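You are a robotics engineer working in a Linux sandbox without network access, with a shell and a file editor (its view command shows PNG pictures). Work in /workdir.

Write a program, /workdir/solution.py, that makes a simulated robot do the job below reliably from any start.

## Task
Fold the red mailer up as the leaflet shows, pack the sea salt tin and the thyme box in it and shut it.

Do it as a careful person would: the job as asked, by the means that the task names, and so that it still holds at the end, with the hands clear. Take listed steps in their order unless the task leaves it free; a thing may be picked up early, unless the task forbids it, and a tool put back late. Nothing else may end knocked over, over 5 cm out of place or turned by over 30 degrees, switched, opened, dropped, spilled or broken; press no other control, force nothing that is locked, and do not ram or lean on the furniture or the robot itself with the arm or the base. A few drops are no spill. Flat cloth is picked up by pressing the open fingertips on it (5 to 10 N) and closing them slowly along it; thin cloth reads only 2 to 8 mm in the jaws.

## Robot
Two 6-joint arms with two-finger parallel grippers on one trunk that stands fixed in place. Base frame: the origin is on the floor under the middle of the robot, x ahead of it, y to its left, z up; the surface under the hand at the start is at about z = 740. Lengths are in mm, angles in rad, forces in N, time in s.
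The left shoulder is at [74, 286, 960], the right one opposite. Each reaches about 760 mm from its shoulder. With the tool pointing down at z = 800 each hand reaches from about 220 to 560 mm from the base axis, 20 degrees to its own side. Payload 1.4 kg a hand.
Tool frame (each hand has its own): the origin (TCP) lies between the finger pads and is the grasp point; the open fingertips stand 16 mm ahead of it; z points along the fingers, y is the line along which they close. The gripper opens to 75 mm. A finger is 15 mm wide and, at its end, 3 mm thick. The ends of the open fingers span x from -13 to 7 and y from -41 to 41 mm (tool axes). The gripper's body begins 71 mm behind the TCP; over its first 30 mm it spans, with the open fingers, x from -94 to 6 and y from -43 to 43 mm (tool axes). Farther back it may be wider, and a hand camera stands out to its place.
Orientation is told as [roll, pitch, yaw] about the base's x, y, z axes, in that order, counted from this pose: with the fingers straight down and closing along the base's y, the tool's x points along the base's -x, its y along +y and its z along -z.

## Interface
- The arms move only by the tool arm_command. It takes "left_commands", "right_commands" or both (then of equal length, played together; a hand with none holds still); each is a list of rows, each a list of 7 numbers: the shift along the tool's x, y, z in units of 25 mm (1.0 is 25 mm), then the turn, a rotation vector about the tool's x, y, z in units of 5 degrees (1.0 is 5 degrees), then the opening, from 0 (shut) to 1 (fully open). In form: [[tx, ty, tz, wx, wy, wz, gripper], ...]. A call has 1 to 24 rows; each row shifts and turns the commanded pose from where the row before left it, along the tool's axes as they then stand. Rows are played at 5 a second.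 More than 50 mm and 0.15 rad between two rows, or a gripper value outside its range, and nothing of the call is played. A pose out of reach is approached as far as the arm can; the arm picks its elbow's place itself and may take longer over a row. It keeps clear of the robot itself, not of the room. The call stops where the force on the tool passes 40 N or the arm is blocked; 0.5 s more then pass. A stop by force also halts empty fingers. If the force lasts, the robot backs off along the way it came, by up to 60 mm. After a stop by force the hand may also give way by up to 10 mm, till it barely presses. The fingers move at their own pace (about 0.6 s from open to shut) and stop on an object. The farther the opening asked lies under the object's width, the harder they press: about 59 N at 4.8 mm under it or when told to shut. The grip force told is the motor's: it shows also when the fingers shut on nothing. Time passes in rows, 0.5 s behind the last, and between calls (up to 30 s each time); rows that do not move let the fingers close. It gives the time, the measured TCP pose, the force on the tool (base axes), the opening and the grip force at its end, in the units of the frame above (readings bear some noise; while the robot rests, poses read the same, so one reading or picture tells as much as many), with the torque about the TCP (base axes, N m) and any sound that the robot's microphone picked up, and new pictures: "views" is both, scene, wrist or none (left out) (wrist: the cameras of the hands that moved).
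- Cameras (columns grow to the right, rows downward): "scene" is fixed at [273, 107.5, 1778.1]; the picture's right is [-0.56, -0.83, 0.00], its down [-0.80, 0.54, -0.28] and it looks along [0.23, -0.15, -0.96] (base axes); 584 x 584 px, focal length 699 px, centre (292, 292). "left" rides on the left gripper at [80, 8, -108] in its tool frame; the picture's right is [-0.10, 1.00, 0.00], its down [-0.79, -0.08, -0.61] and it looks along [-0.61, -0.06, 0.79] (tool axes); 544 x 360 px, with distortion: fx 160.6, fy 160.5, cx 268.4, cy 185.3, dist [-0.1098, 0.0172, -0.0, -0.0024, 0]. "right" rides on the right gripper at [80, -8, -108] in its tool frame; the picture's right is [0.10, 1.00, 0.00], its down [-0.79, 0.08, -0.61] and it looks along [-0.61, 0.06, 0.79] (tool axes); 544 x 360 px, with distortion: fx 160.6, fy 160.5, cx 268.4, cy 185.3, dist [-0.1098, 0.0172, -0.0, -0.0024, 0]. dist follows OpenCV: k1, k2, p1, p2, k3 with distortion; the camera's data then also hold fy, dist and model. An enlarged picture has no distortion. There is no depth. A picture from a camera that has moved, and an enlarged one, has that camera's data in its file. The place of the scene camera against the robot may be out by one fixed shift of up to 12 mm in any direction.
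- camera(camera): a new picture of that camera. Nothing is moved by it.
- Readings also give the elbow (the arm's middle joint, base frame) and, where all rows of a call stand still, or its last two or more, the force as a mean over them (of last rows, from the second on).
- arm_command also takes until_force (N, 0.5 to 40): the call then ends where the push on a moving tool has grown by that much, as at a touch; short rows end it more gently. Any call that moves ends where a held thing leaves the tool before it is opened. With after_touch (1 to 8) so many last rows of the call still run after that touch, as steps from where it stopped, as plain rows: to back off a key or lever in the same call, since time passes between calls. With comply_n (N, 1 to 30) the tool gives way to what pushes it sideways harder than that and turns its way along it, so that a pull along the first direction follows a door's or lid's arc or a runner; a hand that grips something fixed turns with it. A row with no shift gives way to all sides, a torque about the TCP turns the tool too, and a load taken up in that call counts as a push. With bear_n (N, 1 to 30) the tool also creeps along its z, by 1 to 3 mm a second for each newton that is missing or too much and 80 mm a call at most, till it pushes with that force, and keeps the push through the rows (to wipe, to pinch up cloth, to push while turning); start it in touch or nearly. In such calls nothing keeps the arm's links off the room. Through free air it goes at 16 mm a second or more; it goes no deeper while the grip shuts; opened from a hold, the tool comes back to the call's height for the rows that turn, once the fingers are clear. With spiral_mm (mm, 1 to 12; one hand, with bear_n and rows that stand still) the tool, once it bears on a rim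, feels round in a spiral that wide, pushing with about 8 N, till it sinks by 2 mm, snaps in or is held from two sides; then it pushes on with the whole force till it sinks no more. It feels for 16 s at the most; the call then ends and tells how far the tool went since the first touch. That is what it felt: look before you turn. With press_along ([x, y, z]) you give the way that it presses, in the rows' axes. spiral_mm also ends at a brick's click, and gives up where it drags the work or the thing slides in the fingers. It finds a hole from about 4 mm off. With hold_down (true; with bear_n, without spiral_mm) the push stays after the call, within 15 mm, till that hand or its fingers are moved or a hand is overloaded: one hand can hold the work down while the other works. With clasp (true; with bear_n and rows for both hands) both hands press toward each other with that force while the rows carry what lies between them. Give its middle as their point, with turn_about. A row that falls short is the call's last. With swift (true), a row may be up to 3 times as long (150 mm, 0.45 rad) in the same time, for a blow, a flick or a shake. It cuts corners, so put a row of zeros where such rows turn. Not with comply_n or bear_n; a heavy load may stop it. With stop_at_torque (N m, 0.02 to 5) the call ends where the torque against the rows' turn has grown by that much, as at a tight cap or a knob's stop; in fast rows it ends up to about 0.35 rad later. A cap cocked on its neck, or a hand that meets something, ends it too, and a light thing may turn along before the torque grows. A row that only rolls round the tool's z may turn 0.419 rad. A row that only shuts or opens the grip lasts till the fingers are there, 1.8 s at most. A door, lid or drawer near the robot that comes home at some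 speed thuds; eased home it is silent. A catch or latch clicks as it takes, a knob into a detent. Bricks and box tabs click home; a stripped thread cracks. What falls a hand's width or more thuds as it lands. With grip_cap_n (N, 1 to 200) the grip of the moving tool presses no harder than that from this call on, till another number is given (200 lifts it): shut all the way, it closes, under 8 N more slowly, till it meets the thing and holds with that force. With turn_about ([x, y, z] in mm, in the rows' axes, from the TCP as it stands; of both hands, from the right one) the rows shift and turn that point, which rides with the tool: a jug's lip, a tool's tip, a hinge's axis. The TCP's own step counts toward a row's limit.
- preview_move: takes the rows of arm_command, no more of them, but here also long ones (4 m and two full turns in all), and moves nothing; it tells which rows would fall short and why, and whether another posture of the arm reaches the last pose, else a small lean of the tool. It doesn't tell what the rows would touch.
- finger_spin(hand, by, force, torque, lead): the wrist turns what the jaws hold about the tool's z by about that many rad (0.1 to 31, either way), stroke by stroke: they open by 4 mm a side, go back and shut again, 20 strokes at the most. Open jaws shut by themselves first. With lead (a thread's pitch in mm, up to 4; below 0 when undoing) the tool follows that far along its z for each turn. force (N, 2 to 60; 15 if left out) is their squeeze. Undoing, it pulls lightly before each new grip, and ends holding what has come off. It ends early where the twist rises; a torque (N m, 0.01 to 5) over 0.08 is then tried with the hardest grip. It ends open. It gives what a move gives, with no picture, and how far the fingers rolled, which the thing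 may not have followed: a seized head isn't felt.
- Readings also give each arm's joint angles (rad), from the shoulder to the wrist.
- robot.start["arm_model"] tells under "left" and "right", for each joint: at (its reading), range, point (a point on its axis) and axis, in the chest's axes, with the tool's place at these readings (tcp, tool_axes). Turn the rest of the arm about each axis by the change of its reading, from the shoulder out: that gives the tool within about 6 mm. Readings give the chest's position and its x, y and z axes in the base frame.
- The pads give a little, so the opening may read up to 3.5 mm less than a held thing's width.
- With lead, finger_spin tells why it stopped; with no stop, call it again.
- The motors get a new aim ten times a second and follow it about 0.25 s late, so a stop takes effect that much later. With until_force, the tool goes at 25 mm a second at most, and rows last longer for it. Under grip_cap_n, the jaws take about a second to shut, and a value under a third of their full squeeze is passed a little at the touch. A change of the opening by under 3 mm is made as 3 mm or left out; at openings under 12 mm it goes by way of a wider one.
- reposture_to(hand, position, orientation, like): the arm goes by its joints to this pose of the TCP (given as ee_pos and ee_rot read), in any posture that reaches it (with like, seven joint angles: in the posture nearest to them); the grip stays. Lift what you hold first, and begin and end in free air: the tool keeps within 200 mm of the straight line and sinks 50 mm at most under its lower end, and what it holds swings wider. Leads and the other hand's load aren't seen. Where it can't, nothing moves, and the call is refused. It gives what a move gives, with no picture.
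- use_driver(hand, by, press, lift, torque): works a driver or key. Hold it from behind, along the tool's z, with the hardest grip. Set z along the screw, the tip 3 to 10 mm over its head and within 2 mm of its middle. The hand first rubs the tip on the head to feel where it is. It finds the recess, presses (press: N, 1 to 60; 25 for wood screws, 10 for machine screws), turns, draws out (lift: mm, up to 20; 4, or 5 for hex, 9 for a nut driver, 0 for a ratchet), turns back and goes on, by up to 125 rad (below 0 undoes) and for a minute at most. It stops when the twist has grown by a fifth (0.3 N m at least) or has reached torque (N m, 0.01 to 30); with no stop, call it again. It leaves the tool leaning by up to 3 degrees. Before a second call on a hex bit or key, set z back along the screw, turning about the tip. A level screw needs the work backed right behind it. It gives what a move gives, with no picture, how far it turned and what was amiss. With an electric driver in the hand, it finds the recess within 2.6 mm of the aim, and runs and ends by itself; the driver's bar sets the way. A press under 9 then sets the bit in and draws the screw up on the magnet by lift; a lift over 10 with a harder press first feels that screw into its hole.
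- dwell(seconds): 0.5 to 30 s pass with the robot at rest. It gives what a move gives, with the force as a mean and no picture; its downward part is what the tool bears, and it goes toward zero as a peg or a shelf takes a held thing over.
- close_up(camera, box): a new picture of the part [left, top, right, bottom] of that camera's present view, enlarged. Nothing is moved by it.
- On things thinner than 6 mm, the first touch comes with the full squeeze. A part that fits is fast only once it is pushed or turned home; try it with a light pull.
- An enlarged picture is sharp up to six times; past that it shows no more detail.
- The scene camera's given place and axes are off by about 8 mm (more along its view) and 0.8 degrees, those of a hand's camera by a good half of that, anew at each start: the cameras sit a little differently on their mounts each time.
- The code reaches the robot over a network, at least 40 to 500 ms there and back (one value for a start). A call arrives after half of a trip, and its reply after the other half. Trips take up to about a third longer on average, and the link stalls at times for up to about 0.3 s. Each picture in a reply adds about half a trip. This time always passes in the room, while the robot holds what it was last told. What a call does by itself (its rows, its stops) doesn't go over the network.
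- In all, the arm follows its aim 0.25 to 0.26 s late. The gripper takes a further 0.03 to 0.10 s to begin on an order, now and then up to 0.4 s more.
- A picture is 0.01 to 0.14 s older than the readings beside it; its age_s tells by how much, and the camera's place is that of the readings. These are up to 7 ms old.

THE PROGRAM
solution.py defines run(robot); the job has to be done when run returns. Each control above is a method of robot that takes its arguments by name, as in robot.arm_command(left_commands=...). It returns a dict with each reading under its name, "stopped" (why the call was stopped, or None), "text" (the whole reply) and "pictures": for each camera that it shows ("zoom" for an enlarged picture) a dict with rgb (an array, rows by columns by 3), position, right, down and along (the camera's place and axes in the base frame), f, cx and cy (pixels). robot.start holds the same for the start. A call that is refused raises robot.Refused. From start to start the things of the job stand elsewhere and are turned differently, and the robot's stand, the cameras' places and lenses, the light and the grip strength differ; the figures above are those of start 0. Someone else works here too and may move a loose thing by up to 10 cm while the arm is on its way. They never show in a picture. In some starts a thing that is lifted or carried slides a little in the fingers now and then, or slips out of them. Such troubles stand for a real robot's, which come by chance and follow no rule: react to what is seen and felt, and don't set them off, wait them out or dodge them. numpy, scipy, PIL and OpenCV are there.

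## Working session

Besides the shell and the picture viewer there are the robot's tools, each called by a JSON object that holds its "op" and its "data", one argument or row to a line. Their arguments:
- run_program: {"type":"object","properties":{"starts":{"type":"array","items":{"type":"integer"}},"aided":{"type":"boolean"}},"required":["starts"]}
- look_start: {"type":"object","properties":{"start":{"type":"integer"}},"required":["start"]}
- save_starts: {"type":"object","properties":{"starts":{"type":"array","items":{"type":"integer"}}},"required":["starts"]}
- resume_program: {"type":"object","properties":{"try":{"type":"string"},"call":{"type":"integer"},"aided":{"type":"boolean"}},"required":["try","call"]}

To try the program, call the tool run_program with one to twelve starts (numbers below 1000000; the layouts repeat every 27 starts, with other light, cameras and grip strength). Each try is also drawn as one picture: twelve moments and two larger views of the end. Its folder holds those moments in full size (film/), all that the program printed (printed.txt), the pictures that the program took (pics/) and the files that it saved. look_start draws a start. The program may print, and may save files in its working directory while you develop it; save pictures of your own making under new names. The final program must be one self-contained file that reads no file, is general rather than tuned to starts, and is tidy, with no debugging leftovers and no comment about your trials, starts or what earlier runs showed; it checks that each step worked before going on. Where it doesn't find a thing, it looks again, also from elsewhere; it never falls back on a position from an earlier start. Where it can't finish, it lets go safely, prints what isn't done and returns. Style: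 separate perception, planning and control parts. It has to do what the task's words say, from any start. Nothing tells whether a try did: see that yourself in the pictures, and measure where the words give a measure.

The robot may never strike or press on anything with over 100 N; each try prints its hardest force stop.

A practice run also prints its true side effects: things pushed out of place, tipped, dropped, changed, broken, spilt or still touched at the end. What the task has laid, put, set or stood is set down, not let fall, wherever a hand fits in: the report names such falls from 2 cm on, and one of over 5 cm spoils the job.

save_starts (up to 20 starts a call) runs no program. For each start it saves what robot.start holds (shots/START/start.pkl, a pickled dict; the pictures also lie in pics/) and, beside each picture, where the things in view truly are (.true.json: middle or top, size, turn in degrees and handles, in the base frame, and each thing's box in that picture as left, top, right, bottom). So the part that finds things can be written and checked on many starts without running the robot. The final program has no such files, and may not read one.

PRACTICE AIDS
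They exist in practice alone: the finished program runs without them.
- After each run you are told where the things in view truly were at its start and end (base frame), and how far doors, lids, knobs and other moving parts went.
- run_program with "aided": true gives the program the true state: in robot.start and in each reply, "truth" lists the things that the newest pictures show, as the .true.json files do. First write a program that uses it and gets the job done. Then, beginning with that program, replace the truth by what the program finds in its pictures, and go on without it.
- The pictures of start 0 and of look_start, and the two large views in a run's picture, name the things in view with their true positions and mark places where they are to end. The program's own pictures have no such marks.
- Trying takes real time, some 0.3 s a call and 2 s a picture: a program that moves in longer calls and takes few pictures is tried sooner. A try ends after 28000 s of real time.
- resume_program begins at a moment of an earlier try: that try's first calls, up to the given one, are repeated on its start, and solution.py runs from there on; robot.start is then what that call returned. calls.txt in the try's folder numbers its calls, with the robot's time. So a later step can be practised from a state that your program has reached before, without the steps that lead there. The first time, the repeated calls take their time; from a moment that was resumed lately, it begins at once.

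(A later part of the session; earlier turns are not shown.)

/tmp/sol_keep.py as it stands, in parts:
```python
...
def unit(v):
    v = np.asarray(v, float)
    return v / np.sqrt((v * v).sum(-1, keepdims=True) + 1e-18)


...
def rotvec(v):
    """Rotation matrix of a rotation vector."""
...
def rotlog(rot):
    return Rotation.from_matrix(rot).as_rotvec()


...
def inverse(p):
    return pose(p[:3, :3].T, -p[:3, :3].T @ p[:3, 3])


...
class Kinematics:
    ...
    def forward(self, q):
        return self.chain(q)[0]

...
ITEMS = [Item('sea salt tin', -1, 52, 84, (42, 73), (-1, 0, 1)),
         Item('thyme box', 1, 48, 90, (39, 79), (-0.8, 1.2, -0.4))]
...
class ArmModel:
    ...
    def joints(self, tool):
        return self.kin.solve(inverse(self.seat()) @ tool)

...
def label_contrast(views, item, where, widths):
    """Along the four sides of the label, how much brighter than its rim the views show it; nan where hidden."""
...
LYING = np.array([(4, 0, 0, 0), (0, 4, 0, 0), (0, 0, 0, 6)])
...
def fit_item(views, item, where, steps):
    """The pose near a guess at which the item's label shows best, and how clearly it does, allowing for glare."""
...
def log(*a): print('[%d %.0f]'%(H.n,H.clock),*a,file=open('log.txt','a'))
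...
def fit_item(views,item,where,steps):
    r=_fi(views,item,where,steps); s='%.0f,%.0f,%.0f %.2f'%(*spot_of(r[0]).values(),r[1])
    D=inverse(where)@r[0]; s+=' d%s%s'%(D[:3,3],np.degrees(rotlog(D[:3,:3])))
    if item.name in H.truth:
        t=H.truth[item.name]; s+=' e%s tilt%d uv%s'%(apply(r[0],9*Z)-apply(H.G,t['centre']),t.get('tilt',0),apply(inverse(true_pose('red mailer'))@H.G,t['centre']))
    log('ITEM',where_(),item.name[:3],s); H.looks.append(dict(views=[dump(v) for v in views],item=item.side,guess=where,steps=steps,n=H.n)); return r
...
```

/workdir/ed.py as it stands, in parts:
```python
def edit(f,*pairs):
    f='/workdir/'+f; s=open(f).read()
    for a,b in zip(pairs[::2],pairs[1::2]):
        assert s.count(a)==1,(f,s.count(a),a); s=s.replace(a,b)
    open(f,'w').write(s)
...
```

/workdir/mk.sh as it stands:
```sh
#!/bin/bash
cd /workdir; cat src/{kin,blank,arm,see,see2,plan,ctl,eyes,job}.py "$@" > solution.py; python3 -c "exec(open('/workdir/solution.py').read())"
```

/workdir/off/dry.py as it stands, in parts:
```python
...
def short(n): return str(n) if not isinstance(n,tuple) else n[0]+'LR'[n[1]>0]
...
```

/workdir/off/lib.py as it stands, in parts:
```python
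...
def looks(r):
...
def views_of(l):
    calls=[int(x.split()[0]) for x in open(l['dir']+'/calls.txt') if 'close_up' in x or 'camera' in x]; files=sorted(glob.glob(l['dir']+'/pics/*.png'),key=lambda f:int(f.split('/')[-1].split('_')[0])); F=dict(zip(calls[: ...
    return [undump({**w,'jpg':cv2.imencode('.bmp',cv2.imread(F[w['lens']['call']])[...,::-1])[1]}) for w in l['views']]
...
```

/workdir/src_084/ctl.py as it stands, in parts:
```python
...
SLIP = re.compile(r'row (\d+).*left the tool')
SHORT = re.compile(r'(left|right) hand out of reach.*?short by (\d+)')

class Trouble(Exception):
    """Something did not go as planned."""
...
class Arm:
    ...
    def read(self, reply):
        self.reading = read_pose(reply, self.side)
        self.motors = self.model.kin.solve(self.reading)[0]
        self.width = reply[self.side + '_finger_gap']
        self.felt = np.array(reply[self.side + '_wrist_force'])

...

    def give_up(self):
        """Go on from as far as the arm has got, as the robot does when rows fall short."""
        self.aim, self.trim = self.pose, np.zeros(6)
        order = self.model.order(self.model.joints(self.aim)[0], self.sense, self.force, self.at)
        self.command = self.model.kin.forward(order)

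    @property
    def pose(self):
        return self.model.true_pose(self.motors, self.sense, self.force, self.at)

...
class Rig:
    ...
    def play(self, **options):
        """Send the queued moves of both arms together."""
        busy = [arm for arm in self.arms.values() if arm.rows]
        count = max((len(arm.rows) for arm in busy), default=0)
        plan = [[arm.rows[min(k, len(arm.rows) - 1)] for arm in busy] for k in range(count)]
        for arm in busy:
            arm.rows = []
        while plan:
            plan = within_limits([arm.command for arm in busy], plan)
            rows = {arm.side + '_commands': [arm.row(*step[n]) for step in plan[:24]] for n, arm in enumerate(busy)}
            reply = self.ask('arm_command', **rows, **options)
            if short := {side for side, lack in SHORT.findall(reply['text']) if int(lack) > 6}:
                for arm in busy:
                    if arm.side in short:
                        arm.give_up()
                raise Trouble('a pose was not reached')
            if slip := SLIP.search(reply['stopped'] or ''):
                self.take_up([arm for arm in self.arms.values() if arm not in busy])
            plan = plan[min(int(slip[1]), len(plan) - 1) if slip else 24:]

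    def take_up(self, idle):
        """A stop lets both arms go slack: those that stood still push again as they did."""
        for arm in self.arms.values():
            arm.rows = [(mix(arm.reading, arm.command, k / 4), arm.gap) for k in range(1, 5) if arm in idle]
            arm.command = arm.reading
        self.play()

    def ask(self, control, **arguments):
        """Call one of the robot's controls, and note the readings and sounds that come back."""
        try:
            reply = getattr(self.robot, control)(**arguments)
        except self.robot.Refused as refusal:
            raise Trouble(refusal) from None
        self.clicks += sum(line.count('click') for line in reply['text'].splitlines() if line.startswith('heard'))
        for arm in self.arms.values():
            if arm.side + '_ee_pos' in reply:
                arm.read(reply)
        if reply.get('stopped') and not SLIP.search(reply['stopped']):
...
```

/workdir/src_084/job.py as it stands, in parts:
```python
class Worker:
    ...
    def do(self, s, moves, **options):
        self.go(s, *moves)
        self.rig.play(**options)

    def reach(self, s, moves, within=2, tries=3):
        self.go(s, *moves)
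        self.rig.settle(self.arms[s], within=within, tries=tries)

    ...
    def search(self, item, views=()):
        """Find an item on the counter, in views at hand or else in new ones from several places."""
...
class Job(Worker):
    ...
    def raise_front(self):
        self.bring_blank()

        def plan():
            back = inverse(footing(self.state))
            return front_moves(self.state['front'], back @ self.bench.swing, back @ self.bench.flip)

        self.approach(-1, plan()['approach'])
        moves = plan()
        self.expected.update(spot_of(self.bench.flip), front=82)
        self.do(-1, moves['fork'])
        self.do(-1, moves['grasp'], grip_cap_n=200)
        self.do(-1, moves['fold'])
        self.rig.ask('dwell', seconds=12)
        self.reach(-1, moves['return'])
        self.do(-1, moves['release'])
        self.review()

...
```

```bash
cd /workdir && python3 - <<'E'
exec(open('ed.py').read())
edit('src/ctl.py',
r"""SHORT = re.compile(r'(left|right) hand out of reach.*?short by (\d+)')""",
r"""SHORT = re.compile(r'(left|right) hand out of reach.*?row (\d+).*?short by ([\d.]+) mm and ([\d.]+) rad')""",
'''    def give_up(self):
        """Go on from as far as the arm has got, as the robot does when rows fall short."""
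        self.aim, self.trim = self.pose, np.zeros(6)
        order = self.model.order(self.model.joints(self.aim)[0], self.sense, self.force, self.at)
        self.command = self.model.kin.forward(order)
''',
'''    def end_at(self, command, length=0.0, angle=0.0):
        """Go on from a row that ended a call early, less what the arm fell short of it."""
        lack = inverse(command) @ self.reading
        self.command = command @ pose(rotvec(angle * unit(rotlog(lack[:3, :3]))), length * unit(lack[:3, 3]))
''',
'''            if short := {side for side, lack in SHORT.findall(reply['text']) if int(lack) > 6}:
                for arm in busy:
                    if arm.side in short:
                        arm.give_up()
                raise Trouble('a pose was not reached')
            if slip := SLIP.search(reply['stopped'] or ''):
                self.take_up([arm for arm in self.arms.values() if arm not in busy])
            plan = plan[min(int(slip[1]), len(plan) - 1) if slip else 24:]
''',
'''            if slip := SLIP.search(reply['stopped'] or ''):
                self.take_up([arm for arm in self.arms.values() if arm not in busy])
                plan = plan[min(int(slip[1]), len(plan) - 1):]
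            elif reports := SHORT.findall(reply['text']):
                plan = self.fall_short(busy, plan, reports)
            else:
                plan = plan[24:]

    @staticmethod
    def fall_short(busy, plan, reports):
        """A row that falls short ends its call. Gives the rest of the plan, unless the arm lacks too much."""
        played = int(reports[0][1])
        lacks = {side: (float(length), float(angle)) for side, _, length, angle in reports}
        for arm, (command, _) in zip(busy, plan[played - 1]):
            arm.end_at(command, *lacks.get(arm.side, ()))
        if max(lacks.values())[0] <= 6:
            return plan[played:]
        for arm in busy:
            arm.aim, arm.trim = arm.pose, np.zeros(6)
        raise Trouble('a pose was not reached')
''')
edit('src/job.py',"self.reach(-1, moves['return'])\n        self.do(-1, moves['release'])","self.reach(-1, moves['return'], 3, 1)\n        self.do(-1, moves['release'])")
E
grep -n "STEP\|##" runs/084_start44/log.txt | sed -n 12,50p; grep -n "##" runs/084_start42/log.txt
```

```text
183:[233 384] STEP 10 fold the ears in
200:[251 423] STEP 11 raise the outer walls
208:[260 442] STEP 12 roll the side walls in
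232:[285 498] ## 12#2
245:[297 535] ## 12!latch:stopped in row 1 (right hand): force at 51 N (the readings a
252:[305 549] ## 12#3
298:[356 637] STEP 13 fold the ears in
333:[398 708] STEP 14 fold the ears in
352:[418 749] STEP 15 raise the outer walls
363:[430 770] STEP 16 roll the side walls in
387:[455 818] STEP 17 pack the sea salt tin
471:[558 955] STEP 18 pack the thyme box
507:[603 1003] STEP 19 fold the tuck
533:[636 1060] STEP 20 fold the wings
546:[650 1092] ## 20#2
559:[664 1124] STEP 21 fold the wings
587:[699 1187] ## 21#2
601:[714 1219] STEP 22 shut the lid
638:[760 1306] ## DONE
21:[41 58] ## cal0.91
408:[501 844] ## 18!pick:the thyme box is not in the hand
415:[509 856] ## 18#2
558:[693 1156] ## DONE
```

```bash
cd /workdir; ./lg.py 084_start44 256 356 a | cut -c1-200; grep -n "def roll_moves" -A42 src/plan.py
```

```text
256 lift_side:8 r m-1,8,5 g0 F-2,-6,2
257 lift_side:9 r m-5,7,4 g0 F1,-8,0
260 L lift_side:9 s85 l90 r95 @399,0,-91 e0,1,0 Ro=43
262 roll_side:5 r m-2,-2,3 g0 F2,6,0
263 roll_side:9 r m0,-1,0 g10 F2,6,-6
267 roll_side:11
268 latch:3 r m2,-2,-1 g48 F0,1,4
269 latch:6 r m-4,-1,1 g30 F-5,5,-4
270 latch:7 r m1,-1,2 g8 F-6,4,0
272 latch:11 r m-3,-2,-1 g9 F-2,0,12 heard: click, click
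273 latch:13 r m3,-1,-1 g9 F0,2,7
274 latch:14 r m-1,0,0 g40 F0,0,2
279 roll_side:18 r m1,-5,-4 g8 F-1,0,22
280 roll_side:20 r m-56,-56,-17 g0 F1,0,0 stopped in row 11 (right hand): the held thing left the tool; the commanded pose is now the measured one
282 roll_side:20 r m5,9,-3 g0 F0,-8,-1
285 L roll_side:20 s73 l78 r94 @394,-12,-93 e-1,1,0 T2 bk=85(84) Ro=50(52) Rt=46 Ri=56(65)
285 ## 12#2
287 roll_side:5 r m-1,-3,2 g0 F2,5,1
290 roll_side:9 r m0,0,0 g40 F0,0,3
295 roll_side:11
297 latch:3 STOP stopped in row 1 (right hand): the force on the tool passed its limit at 51 N (the readings are from
297 ## 12!latch:stopped in row 1 (right hand): force at 51 N (the readings a
298 withdraw:12 r m-1,2,-6 g68 F1,-1,-3
299 withdraw:15 r m5,2,-11 g0 F0,-9,-1
300 withdraw:12 l m-1,3,0 g22 F1,-1,-4
301 withdraw:15 l m-5,-2,-3 g0 F1,-11,-1
302 complete:10 l m-5,-4,-3 g0 F1,-10,-1 r m3,-4,-8 g0 F-1,-10,-1
305 L complete:10 s92 l80 r83 @395,-8,-92 e0,1,0 Rt=56(44)
305 ## 12#3
308 hold_front:10 l m0,-1,-2 g35 F-1,0,-5
311 L hold_front:10 s92 l73 r76 @395,-7,-92 e0,0,0 Ri=48 Rfe=88(93)
314 hold_front:11 l m2,2,1 g35 F-2,-5,2
315 hold_front:12 l m1,1,1 g2 F-1,-5,1
320 hold_front:14 l m1,3,1 g2 F-1,1,5
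321 hold_front:16 l m0,3,1 g2 F0,0,18
324 L hold_front:16 s79 l81 r74 @405,2,-90 e0,1,0 Ri=41(64)
326 roll_side:5 r m-1,-5,-7 g0 F2,7,1
329 roll_side:9 r m-1,5,-1 g40 F1,-1,-4
334 roll_side:11
337 latch:3 r m7,-7,-6 g48 F0,-2,0
338 latch:6 r m-4,0,-3 g30 F0,0,-5
339 latch:7 r m2,0,-4 g8 F-6,5,-1
345 latch:11 r m-3,2,-2 g9 F1,0,14 heard: click, click
346 latch:13 r m4,0,-1 g9 F6,-3,8
347 latch:14 r m13,3,1 g40 F5,-4,9
352 roll_side:18 r m-5,-2,-2 g0 F-1,0,23
353 roll_side:20 r m5,6,-13 g0 F0,-9,-1
356 L roll_side:20 s77 l89 r93 @405,2,-90 e0,1,0 Ro=90 Rt=101(95) Ri=88(86)
400:def roll_moves(s, outer, curled):
401-    """A fingertip rolls the inner wall over the ears, and the jaws draw its tabs down into their slots."""
402-    finger = functools.partial(side_finger, s)
403-    if curled:
404-        stages = [[(outer, 30, 73, 45, 40), (86, 30, 73, 32, 40)], [(86, 30, 73, 32, 40), (90, 85, 70, 25, 30)]]
405-        entry = [finger(160, 110, 45, 40)]
406-    else:
407-        stages = [[(28, 0, 20, 56, 10), (60, 2, 22, 52, 40), (86, 5, 25, 35, 40)],
408-                  [(86, 5, 25, 35, 40), (88, 40, 40, 32, 35), (90, 95, 50, 25, 30)]]
409-        entry = [finger(225, 90, 45, 10), finger(205, 45, 56, 10)]
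410-    return {'approach': entry + side_path(s, 12, stages[0][:1], 0),
411-            'stages': [side_path(s, 12, stage) for stage in stages],
412-            'above': [finger(150, 110, 0, 48), finger(58, 85, 0, 48)],
413-            'straddle': [finger(58, 46, 0, 48, (0, -2), rows=5), finger(56, 12, 0, 48, (1, -2), step=6)],
414-            'narrow': [finger(65, 13, 0, 30, rows=3)],
415-            'squeeze': [finger(85, 13, 0, 0, rows=3), finger(85, 13, 0, 0, rows=6)],
416-            'ease': [finger(85, 12, 0, 0, rows=5)],
417-            'draw': [finger(85, 7, 0, 0, (0, -force), rows=5) for force in (12, 18, 24)],
418-            'regrip': [finger(85, 12, 0, 0, rows=3), finger(80, 14, 0, 18, rows=4), finger(80, 20, 0, 18, rows=2),
419-                       finger(85, 20, 0, 0, rows=7)]}
420-
421-
422-def on_side_wall(s):
423-    """Both fingertips stand on the top of a side wall."""
424-    return tilted(s, 82.5, -10, 65, 0, -25, -90, np.array([4, 0, 16]))
425-
426-
427-def berth(item):
428-    """An item's place in the box: against the back wall, leaving a gap in front for the tuck."""
429-    return shift((item.side * 33, 49.5 - item.length / 2, BOARD))
430-
431-
432-def lies_inside(where, state):
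433-    return (np.abs((inverse(footing(state)) @ where)[:2, 3]) < (70, 35)).all()
434-
435-
436-def lies_neatly(item, where, state):
437-    """Whether an item in the box leaves room for the other one, for the wing and for the tuck."""
438-    u, v, _ = (apply(inverse(footing(state)), item_corners(item, where)) * (item.side, 1, 1)).T
439-    return -4 < u.min() and u.max() < 73 and v.min() > -49
440-
441-
442-def stow_path(item, where, state):
```

```bash
cd /workdir && ./lg.py 084_start44 271 297 full | cut -c1-200; ls runs/084_start44/pics | awk -F_ '$1>=255 && $1<=330' | tr '\n' ' '; cat off/pc.py
```

```text
271 latch:11 r m1,-2,2 g9 F0,-1,5
272 latch:11 r m-3,-2,-1 g9 F-2,0,12 heard: click, click
273 latch:13 r m3,-1,-1 g9 F0,2,7
274 latch:14 r m-1,0,0 g40 F0,0,2
275 roll_side:18 r m4,-11,-4 g8 F1,-1,2
276 roll_side:18 r m4,-9,-4 g8 F6,-7,1
277 roll_side:18 r m4,-7,-5 g8 F6,-8,0
278 roll_side:18 r m4,-6,-4 g8 F1,-3,-6
279 roll_side:18 r m1,-5,-4 g8 F-1,0,22
280 roll_side:20 r m-56,-56,-17 g0 F1,0,0 stopped in row 11 (right hand): the held thing left the tool; the commanded pose is now the measured one
281 roll_side:20 l m10,0,3 g2 F4,-2,16
282 roll_side:20 r m5,9,-3 g0 F0,-8,-1
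285 L roll_side:20 s73 l78 r94 @394,-12,-93 e-1,1,0 T2 bk=85(84) Ro=50(52) Rt=46 Ri=56(65)
285 ## 12#2
286 roll_side:5 r m1,2,1 g0 F1,10,-2
287 roll_side:5 r m-1,-3,2 g0 F2,5,1
288 roll_side:9 r m0,-3,-1 g40 F1,1,5
289 roll_side:9 r m0,3,2 g40 F2,1,5
290 roll_side:9 r m0,0,0 g40 F0,0,3
291 roll_side:11 r m1,-8,-3 g40 F4,-1,-1
292 roll_side:11 r m3,-9,-5 g40 F5,-4,2
293 roll_side:11 r m-1,-8,9 g33 F12,-9,16
294 roll_side:11 r m-1,-8,7 g33 F12,-6,26
295 roll_side:11
296 latch:3 r m1,-1,41 g48 F9,-12,35
297 latch:3 STOP stopped in row 1 (right hand): the force on the tool passed its limit at 51 N (the readings are from
297 ## 12!latch:stopped in row 1 (right hand): force at 51 N (the readings a
265_zoom.json 265_zoom.png 266_zoom.json 266_zoom.png 267_zoom.json 267_zoom.png 284_zoom.json 284_zoom.png 285_zoom.json 285_zoom.png 286_zoom.json 286_zoom.png 294_zoom.json 294_zoom.png 295_zoom.json 295_zoom.png 296_zoom.json 296_zoom.png 321_zoom.json 321_zoom.png 322_zoom.json 322_zoom.png 323_zoom.json 323_zoom.png "pc.py run size cols call..."
import sys; exec(open('/workdir/off/lib.py').read())
d=rundir(sys.argv[1]); calls=[int(x.split()[0]) for x in open(d+'/calls.txt') if 'close_up' in x or 'camera' in x]; files=sorted(glob.glob(d+'/pics/*.png'),key=lambda f:int(f.split('/')[-1].split('_')[0])); F=dict(zip(calls[::-1],files[::-1]))
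ims=[]
for c in sys.argv[4:]:
    im=cv2.imread(F[int(c)]); cv2.putText(im,c,(3,30),0,1,(0,255,255),2); ims.append(im)
sheet(ims,int(sys.argv[3]),int(sys.argv[2]))
```

```bash
cd /workdir; grep -H "## [0-9]*[#!]" runs/0{71,82,83,84}_*/log.txt | sed 's/runs.//; s/.log.txt:\[[0-9 ]*\] ##//' | cut -c1-70 | awk '{k=$1; $1=""; a[k]=a[k] $0 ";"} END{for(k in a) print k a[k]}' | sort | cut -c1-260; python3 - <<'E'
import re,glob,collections
import numpy as np
D=collections.defaultdict(list)
for f in sorted(glob.glob('/workdir/runs/084_*/log.txt')):
    if 'start40' in f: continue
    for l in open(f):
        m=re.match(r'\[\d+ \d+\]\s+(\w+:\d+) ',l)
        if m:
            for a in re.findall(r'[lr] m(-?\d+),(-?\d+),(-?\d+) g\d+ F(-?\d+),(-?\d+),(-?\d+)',l):
                a=np.array(a,float); D[m[1]].append((np.linalg.norm(a[:3]),np.linalg.norm(a[3:])))
for k,v in D.items():
    v=np.array(v)
    if v[:,0].max()>18 or v[:,1].max()>27: print(k,len(v),np.sort(v[:,0])[-3:].round(),np.sort(v[:,1])[-3:].round())
E
```

```text
071_start13 17!pick:the sea salt tin has moved; 17#2;
071_start19 5!flip:stopped in row 11 (left hand): the force on the too; 5#2; 6#2; 6#3; 6!flip:stopped in row 6 (left hand): the force on the tool; 6#4;
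071_start2 5#2; 5#3; 18!pick:the thyme box has moved; 18#2;
071_start20 4!flip:stopped in row 8 (right hand): the force on the too; 20#2; 22#2;
071_start24 18!pick:the thyme box has moved; 18#2;
071_start25 9!hold_front:a pose was out of reach; 9#2; 9!hold_front:a pose was out of reach; 9#3; 9!hold_front:a pose was out of reach; 9#4; 9!hold_front:a pose was out of reach; 9#5; 9!hold_front:a pose was out of reach;
071_start8 18!pick:the thyme box has moved; 18#2;
082_start30 3!bring_blank:stopped in row 20 (left hand): force at 40 N; 3#2; 11#2; 11!lift_side:the mailer was lost from sight; 11#3;
082_start31 17!pick:the sea salt tin has moved; 17#2; 18!pick:the thyme box has moved; 18#2;
082_start43 17!pick:the sea salt tin is out of reach; 17#2;
082_start46 18!pick:the thyme box has moved; 18#2;
082_start56 0!:the thyme box was not found; 0#2; 0!:the thyme box was not found; 0#3; 0!:the thyme box was not found; 0#4; 0!:the thyme box was not found; 0#5; 0!:the thyme box was not found;
083_start37 18!pick:the thyme box has moved; 18#2;
083_start42 22!steer_tuck:the tuck is not inside; 22#2;
083_start49 1!pick:the sea salt tin has moved; 1#2; 20#2;
083_start54 17!pick:the sea salt tin has moved; 17#2;
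083_start55 18!pick:the thyme box has moved; 18#2;
083_start61 17!carry_in:the mailer has moved; 17#2;
083_start90 18!carry_in:the mailer has moved; 18#2; 18!hold_front:the mailer has moved; 18#3; 18!hold_front:the mailer has moved; 18#4; 18!hold_front:a pose was out of reach; 18#5; 18!hold_front:stopped in row 4 (right hand): force at 123;
084_start35 17!pick:the sea salt tin has moved; 17#2;
084_start40 6!raise_front:the mailer was lost from sight;
084_start42 18!pick:the thyme box is not in the hand; 18#2;
084_start44 12#2; 12!latch:stopped in row 1 (right hand): force at 51 N (the; 12#3; 20#2; 21#2;
084_start58 3#2;
pick:18 31 [10. 12. 21.] [5. 5. 5.]
pick:23 30 [ 5.  5. 27.] [11. 15. 15.]
pick:26 30 [ 6.  6. 21.] [7. 7. 7.]
slide:9 64 [29. 29. 30.] [21. 23. 25.]
raise_front:7 49 [34. 34. 34.] [7. 7. 7.]
raise_front:12 11 [17. 18. 20.] [14. 14. 15.]
break_back:5 11 [4. 6. 7.] [28. 29. 30.]
break_back:15 22 [65. 65. 66.] [11. 11. 11.]
raise_back:10 22 [6. 7. 7.] [29. 30. 30.]
fold_ear:5 79 [43. 43. 43.] [12. 12. 15.]
roll_side:11 76 [12. 12. 12.] [ 9. 22. 29.]
latch:3 39 [12. 13. 41.] [ 8.  8. 38.]
latch:11 80 [12. 12. 14.] [29. 30. 31.]
roll_side:18 86 [11. 12. 37.] [25. 25. 25.]
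roll_side:20 25 [15. 15. 81.] [ 9. 10. 17.]
hold_front:8 22 [41. 41. 41.] [10. 11. 11.]
pack:2 22 [41. 43. 44.] [10. 11. 11.]
pack:4 22 [38. 41. 42.] [12. 12. 13.]
hold_tuck:5 75 [44. 67. 68.] [12. 12. 12.]
fold_tuck:9 22 [51. 51. 54.] [11. 13. 13.]
fold_wing:13 144 [26. 26. 26.] [10. 10. 10.]
fold_wing:3 22 [70. 70. 71.] [11. 12. 12.]
shut:1 101 [70. 71. 71.] [22. 22. 22.]
shut:4 22 [143. 143. 146.] [16. 16. 16.]
search:2 24 [31. 31. 36.] [10. 11. 11.]
```

```bash
cd /workdir && ./lg.py 084_start42 484 520 full | cut -c1-220; grep -n "roll_side:18 r m[-0-9,]* " runs/084_*/log.txt | awk '{split($5,a,/[m,]/); if (a[2]*a[2]+a[3]*a[3]+a[4]*a[4]>400) print}' | cut -c1-150;  grep -n "roll_side:18 l m[-0-9,]* " runs/084_*/log.txt | awk '{split($5,a,/[m,]/); if (a[2]*a[2]+a[3]*a[3]+a[4]*a[4]>400) print}' | cut -c1-150; grep -n "def easier_end" -A50 src/plan.py
```

```text
486 L peek:3 s95 l51 r83 @420,-1,-90 e1,3,0
487 ITEM peek:4 sea 427,33,-90 0.81 d[0 0 0 ][0 0 0] e[4 -2 0 ] tilt0 uv[-35 7 12]
488 pack:16 l m0,1,3 g1 F1,-10,-2 r m5,1,-2 g0 F-2,-11,-1
491 L pack:16 s93 l87 r86 @420,0,-89 e0,3,0
492 pick:18 r m2,-3,-2 g75 F0,0,3
493 ITEM pick:18 thy 548,-283,-119 0.80 d[0 -2 0 ][0 0 -2] e[26 7 0 ] tilt0 uv[291 104 9]
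494 pick:20 r m2,-1,-1 g75 F1,0,5
495 pick:20 r m1,1,-1 g75 F3,-8,1
496 pick:20 r m-1,-1,-1 g75 F4,-10,2
497 pick:21 r m2,1,14 g75 F1,-3,10
498 pick:21 r m2,7,14 g75 F-2,-2,12
499 pick:21 r m3,8,13 g75 F-2,-5,17
500 pick:23 r m11,20,14 g0 F0,-4,14
501 pick:26 r m5,20,3 g0 F1,1,0
501 ## 18!pick:the thyme box is not in the hand
502 withdraw:12 l m-1,-1,5 g21 F-1,9,5
503 withdraw:15 l m1,-8,-1 g0 F-1,0,1
504 withdraw:12 r m0,5,2 g20 F1,-1,-4
505 withdraw:15 r m0,0,-1 g0 F-2,-12,-1
506 complete:10 l m2,-3,-2 g0 F-1,1,2 r m0,0,-1 g0 F-3,-11,0
509 L complete:10 s93 l87 r84 @419,0,-90 e0,2,0
509 ## 18#2
510 peek:3 r m2,-3,-2 g0 F-1,10,0
513 L peek:3 s93 l89 r71 @419,0,-89 e0,2,0
514 ITEM peek:4 thy 417,-22,-89 0.42 d[-11 -6 0][0 0 0] e[-110 254 3 ] tilt0 uv[276 110 9]
515 ITEM peek:4 thy 425,-15,-89 0.43 d[-18 2 0][0 0 0] e[-102 261 3 ] tilt0 uv[276 110 9]
519 search:2 l m-2,-4,2 g0 F0,1,-3 r m4,-1,-2 g0 F0,2,-3
runs/084_start39/log.txt:223:[281 488]    roll_side:18 r m-9,-22,-28 g0 F-4,2,10
192:def easier_end(model, where, state):
193-    """The item's frame, turned so that the hand reaches its grasp best, clear of the mailer, and with what ease."""
194-    raised = np.array([point[:2] for point in np.vstack(footprint(state)) if point[2] > COUNTER + 30] + [(0, 0)])
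195-
196-    def ease(option):
197-        bulk = apply(option @ ITEM_GRASP, [(100, 0, -110), (0, 0, -85), (-80, 0, -60)])
198-        clearance = np.linalg.norm(bulk[:, None, :2] - raised, axis=2).min()
199-        return min(clearance / 100 - 0.45, *(model.ease(up(height, option @ ITEM_GRASP)) for height in (0, 70)))
200-
201-    return max(((option, ease(option)) for option in (where, where @ pose(turn(Z, 180)))), key=lambda pair: pair[1])
202-
203-
204-def way_into_reach(model, where, state, taken):
205-    """The shortest clear shift that brings an item to where the arm grasps it at ease."""
206-    room = room_from(taken | cover(np.vstack(footprint(state))))
207-
208-    def merit(way):
209-        passed = room[cell_of(where[:3, 3] + np.outer([0.4, 0.7, 1], way))]
210-        return (min(0.4, easier_end(model, shift(way) @ where, state)[1]) + np.minimum(passed, 60).mean() / 60
211-                - np.linalg.norm(way) / 2000)
212-
213-    return max(([x, y, 0] for x in range(-180, 91, 30) for y in range(-120, 121, 40)), key=merit)
214-
215-
216-def pull_path(model, where, way):
217-    """Poses in which a fingertip on top of an item slides it along a way."""
218-    def hand(point):
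219-        back = (model.kin.base - point)[:2]
220-        return slanted(point, np.degrees(np.arctan2(*back[::-1])),
221-                       np.interp(np.linalg.norm(back), [220, 450, 740], [105, 80, 25]), -np.sign(model.kin.base[1]))
222-
223-    return [hand(where[:3, 3] + ITEM_HEIGHT * Z + step) for step in np.linspace((0, 0, 0), way, 7)]
224-
225-
226-def drag_paths(state, goal):
227-    """For each hand, the poses in which its fingertip takes a flat part of the blank along to the goal."""
228-    poses = panel_poses(state)
229-    raised = [panel[3].astype(np.float32) for name, panel in PANELS.items() if poses[name][2, 2] < 0.998]
230-    spots = [spot for spot in DRAG_SPOTS if all(cv2.pointPolygonTest(r, tuple(spot[:2]), True) < -12 for r in raised)]
231-    ways = np.array([apply(mix(footing(state), goal, k / 6), spots) for k in range(7)])
232-    cost = {s: (np.linalg.norm(ways[..., :2] - (395, -s * 150), axis=2) ** 4).mean(0) for s in (-1, 1)}
233-    between = (ways[:, :, None, 1] - ways[:, None, :, 1]).min(0)
234-    total = cost[-1][:, None] + cost[1] + 1e7 * np.maximum(0, 190 - between) ** 2
235-    return {s: [pointing(point, (max(0, point[0] - 430) / 300, s * max(0.3, 0.5 + s * point[1] / 400), -1),
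236-                         (-1, -0.4 * s, 0)) for point in ways[:, spot]]
237-            for s, spot in zip((-1, 1), np.unravel_index(total.argmin(), total.shape))}
238-
239-
240-def flip_moves(name):
241-    """One finger holds the blank down; the other squeezes a flap's edge, and swings up till the crease yields."""
242-    _, spot, out, camera, lean, length = FLIPS[name]
```

```bash
cd /workdir; grep -n "def fit_item" -B45 -A62 src/see2.py; grep -h "ITEM peek" runs/08[234]_*/log.txt | sed 's/.*peek:4 //' | awk '{print $1,$3}' | sort | tr '\n' ' ' | cut -c1-1200
```

```text
6-                                indexing='ij'), -1)[:, :, 0]
7-
8-
9-CELL = 4
10-MAP = ground(CELL, 0)
11-
12-
13-def mosaic(views, points):
14-    """The views' median colour at the points, each view's counted from the counter's own; zero where none sees."""
15-    counter = ground(20, 0)[12:28, 14:50]
16-    layers = []
17-    for view in views:
18-        colours = view.colours(counter).reshape(-1, 3)
19-        colours = colours[colours[:, 0] - colours[:, 1] < 0.3]
20-        if len(colours) > 20:
21-            layers.append(view.colours(points) - np.median(colours, 0))
22-    return np.ma.median(np.ma.masked_invalid(layers or [np.nan * points]), 0).filled(0).astype(np.float32)
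23-
24-
25-def label_border(item):
26-    """Points along the four sides of an item's label, and their outward normals."""
27-    half, along = np.array([*item.label, 0]) / 2, np.linspace(-0.85, 0.85, 12)[:, None]
28-    normals = np.array([X, Y, -X, -Y])[:, None]
29-    return (normals + along * np.cross(Z, normals)) * half + ITEM_HEIGHT * Z, normals
30-
31-
32-def label_contrast(views, item, where, widths):
33-    """Along the four sides of the label, how much brighter than its rim the views show it; nan where hidden."""
34-    points, normals = label_border(item)
35-    steps = np.hstack([np.repeat(normals * width, points.shape[1], 1) for width in widths])
36-    points = np.tile(points, (1, len(widths), 1))
37-    pairs = apply(where, np.vstack([points - steps, points + steps]))
38-    return np.hstack([np.zeros((4, 4))] + [np.subtract(*np.split(view.colours(pairs)[..., 0], 2)) for view in views])
39-
40-
41-def clarity(contrast, scale=0.5):
42-    return np.nanmean(np.tanh(contrast / scale), 1).mean()
43-
44-
45-# Steps (x, y, z, yaw) in which an item is sought. In the hand, the last is along the camera's line of sight.
46-LYING = np.array([(4, 0, 0, 0), (0, 4, 0, 0), (0, 0, 0, 6)])
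47-IN_HAND = np.array([(0, 0, 1.5, 0), (0, 3, 0, 0), (1, 0, 0, 0), (0, 3, -1.35, 0)])
48-ROUND_ITEM = corners((-55, -65, 0), (55, 65, ITEM_HEIGHT))
49-
50-
51:def fit_item(views, item, where, steps):
52-    """The pose near a guess at which the item's label shows best, and how clearly it does, allowing for glare."""
53-    def moved(counts):
54-        *way, yaw = list(counts.values()) @ steps
55-        return where @ pose(turn(Z, yaw), way)
56-
57-    def contrast(counts, widths=(0.7, 1.5, 2.5)):
58-        return label_contrast(views, item, moved(counts), widths)
59-
60-    ones = dict.fromkeys(range(len(steps)), 1)
61-    grid = [{**dict.fromkeys(ones, 0), 0: a, 1: b} for a in range(-4, 5) for b in range(-5, 6)]
62-    seeds = sorted(grid, key=lambda counts: clarity(contrast(counts, (2, 3, 4))))[-4:]
63-    fits = [climb(lambda counts: clarity(contrast(counts)), seed, ones, 4) for seed in seeds]
64-    best = max(fits, key=lambda fit: fit[1])[0]
65-    return moved(best), clarity(contrast(best), np.clip(0.6 * np.nanpercentile(contrast(best), 75), 0.08, 0.5))
66-
67-
68-def search_item(view, item):
69-    """The pose on the counter at which a view best shows a label with a rim of the item's colour, and how well."""
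70-    points = ground(2.5, ITEM_HEIGHT)
71-    colours = mosaic([view], points)
72-    hue = colours @ np.float32(item.hue)
73-    patch = np.stack(np.mgrid[-55:56:2.5, -55:56:2.5, 0:1], -1)[:, :, 0]
74-    found = []
75-    for yaw in range(0, 180, 6):
76-        local = (patch @ turn(Z, yaw))[..., :2]
77-        beyond = np.dstack([local, -local]) - np.tile(item.label, 2) / 2
78-        rim, margin = np.abs(beyond.max(2) - 2.5) < 2, np.abs(beyond.max(2) + 3) < 2
79-        sides = [(rim & part, margin & part) for part in np.moveaxis(beyond == beyond.max(2, keepdims=True), 2, 0)]
80-        contrast = np.min([cv2.filter2D(colours[..., 0], -1, b / b.sum() - a / a.sum()) for a, b in sides], 0)
81-        tint = np.minimum(cv2.filter2D(hue, -1, rim / rim.sum()),
82-                          cv2.filter2D(hue, -1, rim / rim.sum() - margin / margin.sum()))
83-        match = np.minimum(contrast, 3 * tint)
84-        found.append((place(*points.reshape(-1, 3)[match.argmax(), :2], yaw), match.max()))
85-    return max(found, key=lambda pair: pair[1])
86-
87-
88-def cell_of(points):
89-    cells = np.round((points[:, :2] - MAP[0, 0, :2]) / CELL).astype(int)
90-    return tuple(cells.clip(0, np.subtract(MAP.shape[:2], 1)).T)
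91-
92-
93-def cover(points, margin=0):
94-    """The cells of the map within a margin of the points' convex hull."""
95-    mask = np.ones(MAP.shape[:2], np.uint8)
96-    paint(mask, (points[:, 1::-1] - MAP[0, 0, 1::-1]) / CELL, 0)
97-    return room_from(mask == 0) <= margin
98-
99-
100-def room_from(mask):
101-    """For each cell of the map, the distance to the nearest cell of the mask."""
102-    return CELL * cv2.distanceTransform(np.uint8(~mask), cv2.DIST_L2, 5)
103-
104-
105-def map_counter(views, state, places):
106-    """The x of the counter's near edge, and the cells taken by things that are no part of the job."""
107-    colours = cv2.medianBlur(mosaic(views, MAP), 5)
108-    light = colours.mean(2)
109-    coloured = np.ptp(colours, axis=2) > 0.25
110-    profile = np.median(light[:, 60:-60], 1)[:90]
111-    edge = MAP[2 + np.argmax(profile[4:] - profile[:-4]), 0, 0]
112-    taken = (cv2.morphologyEx(light.clip(0), cv2.MORPH_TOPHAT, np.ones((41, 1))) > 0.17) | coloured
113-    taken &= MAP[..., 0] > edge + 16
sea 0.00 sea 0.15 sea 0.23 sea 0.24 sea 0.31 sea 0.35 sea 0.39 sea 0.39 sea 0.40 sea 0.44 sea 0.76 sea 0.76 sea 0.76 sea 0.77 sea 0.77 sea 0.77 sea 0.78 sea 0.78 sea 0.78 sea 0.78 sea 0.78 sea 0.78 sea 0.78 sea 0.79 sea 0.79 sea 0.79 sea 0.79 sea 0.80 sea 0.80 sea 0.80 sea 0.80 sea 0.80 sea 0.80 sea 0.81 sea 0.81 sea 0.82 sea 0.82 sea 0.82 sea 0.82 sea 0.83 sea 0.83 sea 0.83 thy 0.29 thy 0.34 thy 0.42 thy 0.43 thy 0.67 thy 0.68 thy 0.69 thy 0.69 thy 0.69 thy 0.70 thy 0.73 thy 0.73 thy 0.74 thy 0.74 thy 0.74 thy 0.74 thy 0.75 thy 0.76 thy 0.76 thy 0.76 thy 0.76 thy 0.76 thy 0.76 thy 0.77 thy 0.77 thy 0.77 thy 0.78 thy 0.78 thy 0.78 thy 0.78 thy 0.78 thy 0.78 thy 0.79 thy 0.79 thy 0.80 thy 0.80 
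```

```bash
cd /workdir && ./mk.sh && cat off/lib.py | head -40; cat off/fi.py | head -30
```

```text
import pickle,sys,time,os
os.environ['OMP_NUM_THREADS']=os.environ['OPENBLAS_NUM_THREADS']='1'
for _f in 'kin blank arm see see2 plan ctl'.split():
    if os.path.exists(f'/workdir/src/{_f}.py'): exec(compile(open(f'/workdir/src/{_f}.py').read(),_f,'exec'))
np.set_printoptions(precision=2,suppress=True,linewidth=200)
def overlay(v,state,text=''):
    im=v.lens['rgb'][...,::-1].copy(); im[v.clear<.5]=im[v.clear<.5]*.6+[70,30,0]
    if state:
        poses=frame(state)@np.array(list(panel_poses(state).values())); k,P,o=red_borders(v,poses)
        if len(P):
            for p,d in zip(v.pixels(P),border_offsets(v,P,o,2)[0]): cv2.circle(im,tuple((p*8).round().astype(int).tolist()),10,(0,255,0) if abs(d)<1.5 else (255,0,255),-1,cv2.LINE_AA,3)
    cv2.putText(im,text,(3,20),0,.7,(0,255,255),2); return im
def sheet(ims,cols,size=400,f='/workdir/pics/m.png'):
    out=[]
    for im in ims:
        k=size/max(im.shape[:2]); im=cv2.resize(im,None,fx=k,fy=k,interpolation=cv2.INTER_AREA); out.append(im)
    h=max(i.shape[0] for i in out); out=[np.pad(i,((0,h-i.shape[0]),(0,size-i.shape[1]),(0,0))) for i in out]
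    while len(out)%cols: out.append(out[0]*0)
    cv2.imwrite(f,np.vstack([np.hstack(out[i:i+cols]) for i in range(0,len(out),cols)]))
def undump(w):
    v=View(w['name'],{**w['lens'],'rgb':cv2.imdecode(w['jpg'],1)},lambda p=w['pose']:(p,None),[]); v.clear=cv2.imdecode(w['clear'],0).astype('f'); v.slack=w.get('slack',1)
    v.vote=cv2.resize(np.where(v.red>RED,1,-v.clear).astype('f'),None,fx=1/3,fy=1/3,interpolation=cv2.INTER_AREA); return v
def load58(n):
    d=pickle.load(open(f'/workdir/runs/058_start{n}/data.pkl','rb')); d['V']=[undump(w) for w in d['V']]; d['W']=[undump(w) for w in d['W']]; return d
import glob
def rundir(r): return sorted(glob.glob('/workdir/runs/'+(r if '_' in str(r) else '*_start%s'%r)))[-1]
def looks(r):
    d=rundir(r); L=pickle.load(open(d+'/looks.pkl','rb'))
    for l in L:
        l['dir']=d
        if 'more' in l and d.split('/')[-1]<'066':
            k={k:v for k,v in l['more'][0].items() if (l['last']['top',k[1]]>80 if len(k)==2 else min(l['last']['top',1],l['last']['top',-1])>80)}
            if l.get('truth') and 88.5<l['truth'].get('front',89 if 'ear' in l['where'] else 0)<91: k['front']=89.5
            l['more']=(k|{('top',s):0 for s in(-1,1) if ('top',s) not in k and ('top',s) not in l['expected']},*l['more'][1:])
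    return L
def views_of(l):
    calls=[int(x.split()[0]) for x in open(l['dir']+'/calls.txt') if 'close_up' in x or 'camera' in x]; files=sorted(glob.glob(l['dir']+'/pics/*.png'),key=lambda f:int(f.split('/')[-1].split('_')[0])); F=dict(zip(calls[::-1],files[::-1]))
    return [undump({**w,'jpg':cv2.imencode('.bmp',cv2.imread(F[w['lens']['call']])[...,::-1])[1]}) for w in l['views']]
def wire(v,st,im,col=(255,255,0)):
    for p in footprint({**FLAT,**st}): cv2.polylines(im,[(v.pixels(p)*8).round().clip(-3e4,3e4).astype('i4')],True,col,1,cv2.LINE_AA,3)
"item fits: positives, glare, negatives"
import sys; exec(open('/workdir/off/lib.py').read())
rng=np.random.default_rng(0); out=[]
for d in sorted(glob.glob('/workdir/runs/'+sys.argv[1])):
    for l in looks(d.split('/')[-1]):
        if 'item' not in l or 'yaw' not in l['steps']: continue
        it=ITEMS[l['item']>0]; v=views_of(l)[0]; w,c=fit_item([v],it,l['guess'],l['steps'])
        def sides(w):
            points, normals = label_border(it); st=np.hstack([np.repeat(normals*k,12,1) for k in(.7,1.5,2.5)]); p=np.tile(points,(1,3,1))
            return np.subtract(*np.split(v.colours(apply(w,np.vstack([p-st,p+st])))[...,0],2))
        out.append(('pos' if c>.45 else 'low',sides(w),0))
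        if c<.45: continue
        for k in range(3):
            g=w@shift([[0,rng.choice([-1,1])*rng.uniform(25,70),0],turn(Z,rng.uniform(0,360))@X*rng.uniform(30,100)][k>0])@pose(turn(Z,rng.normal(0,8)))
            w2,_=fit_item([v],it,g,l['steps'])
            if apart(w,w2)>8: out.append(('neg',sides(w2),apart(w,w2)))
        v.rgb=(255-(255-v.rgb)*.25+cv2.GaussianBlur(rng.normal(0,4,v.rgb.shape),(0,0),.7)).astype('f'); w2,_=fit_item([v],it,l['guess'],l['steps']); out.append(('glare',sides(w2),apart(w,w2)))
pickle.dump(out,open('/tmp/fi_%s.pkl'%sys.argv[1][:3],'wb'))
```

```bash
cd /workdir && cat > off/fi2.py <<'E'
import sys; exec(open('/workdir/off/lib.py').read())
out=[]
for d in sorted(glob.glob('/workdir/runs/08[34]_*')):
    for l in looks(d.split('/')[-1]):
        if 'item' not in l or len(l['steps'])!=3: continue
        it=ITEMS[l['item']>0]; v=views_of(l); w,c=fit_item(v,it,l['guess'],LYING)
        k=label_contrast(v,it,w,(.7,1.5,2.5)); sc=np.clip(0.6*np.nanpercentile(k,75),.08,.5); s=np.sort(np.nanmean(np.tanh(k/sc),1))
        out.append((c,*s,d.split('/')[-1],l['n'],v[0].name))
out.sort()
for o in out:
    if o[0]<.62 or o[1]<.35: print(np.array(o[:5]),*o[5:])
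print(len(out))
E
python3 off/fi2.py
```

```text
[0. 0. 0. 0. 0.] 083_start54 396 scene
[0. 0. 0. 0. 0.] 083_start54 415 scene
[0. 0. 0. 0. 0.] 083_start56 51 scene
[0. 0. 0. 0. 0.] 084_start35 413 scene
[ 0.   -0.18  0.    0.    0.19] 083_start49 50 scene
[0.04 0.   0.   0.   0.17] 084_start35 399 scene
[ 0.12 -0.14 -0.12 -0.06  0.8 ] 083_start54 395 left
[ 0.17 -0.14 -0.06  0.01  0.89] 083_start49 49 left
[0.18 0.06 0.19 0.24 0.24] 084_start35 398 left
[0.32 0.   0.   0.42 0.86] 083_start54 414 left
[0.35 0.   0.06 0.49 0.86] 083_start54 410 scene
[ 0.39 -0.07  0.07  0.65  0.89] 083_start54 409 left
[ 0.39 -0.12  0.11  0.67  0.9 ] 083_start61 461 left
[0.4  0.01 0.06 0.65 0.9 ] 084_start35 412 left
[ 0.42 -0.02  0.07  0.76  0.86] 084_start42 514 right
[0.43 0.05 0.05 0.78 0.85] 084_start42 515 scene
[0.44 0.03 0.07 0.81 0.85] 083_start61 462 scene
[0.5  0.   0.61 0.62 0.77] 084_start35 417 left
[ 0.52 -0.06  0.5   0.81  0.85] 084_start42 450 left
[ 0.62 -0.05  0.83  0.85  0.87] 083_start54 45 left
[ 0.63 -0.03  0.84  0.85  0.85] 084_start58 444 right
[0.63 0.   0.83 0.84 0.86] 084_start44 485 left
[0.64 0.   0.82 0.85 0.87] 084_start44 500 left
[ 0.64 -0.02  0.84  0.87  0.88] 084_start58 404 left
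[0.67 0.27 0.79 0.8  0.82] 084_start61 489 right
[0.68 0.34 0.74 0.79 0.85] 083_start54 422 left
[0.69 0.32 0.79 0.82 0.82] 083_start61 541 right
[0.69 0.32 0.79 0.82 0.83] 083_start49 83 left
[0.7  0.33 0.81 0.83 0.84] 083_start90 45 left
222
```

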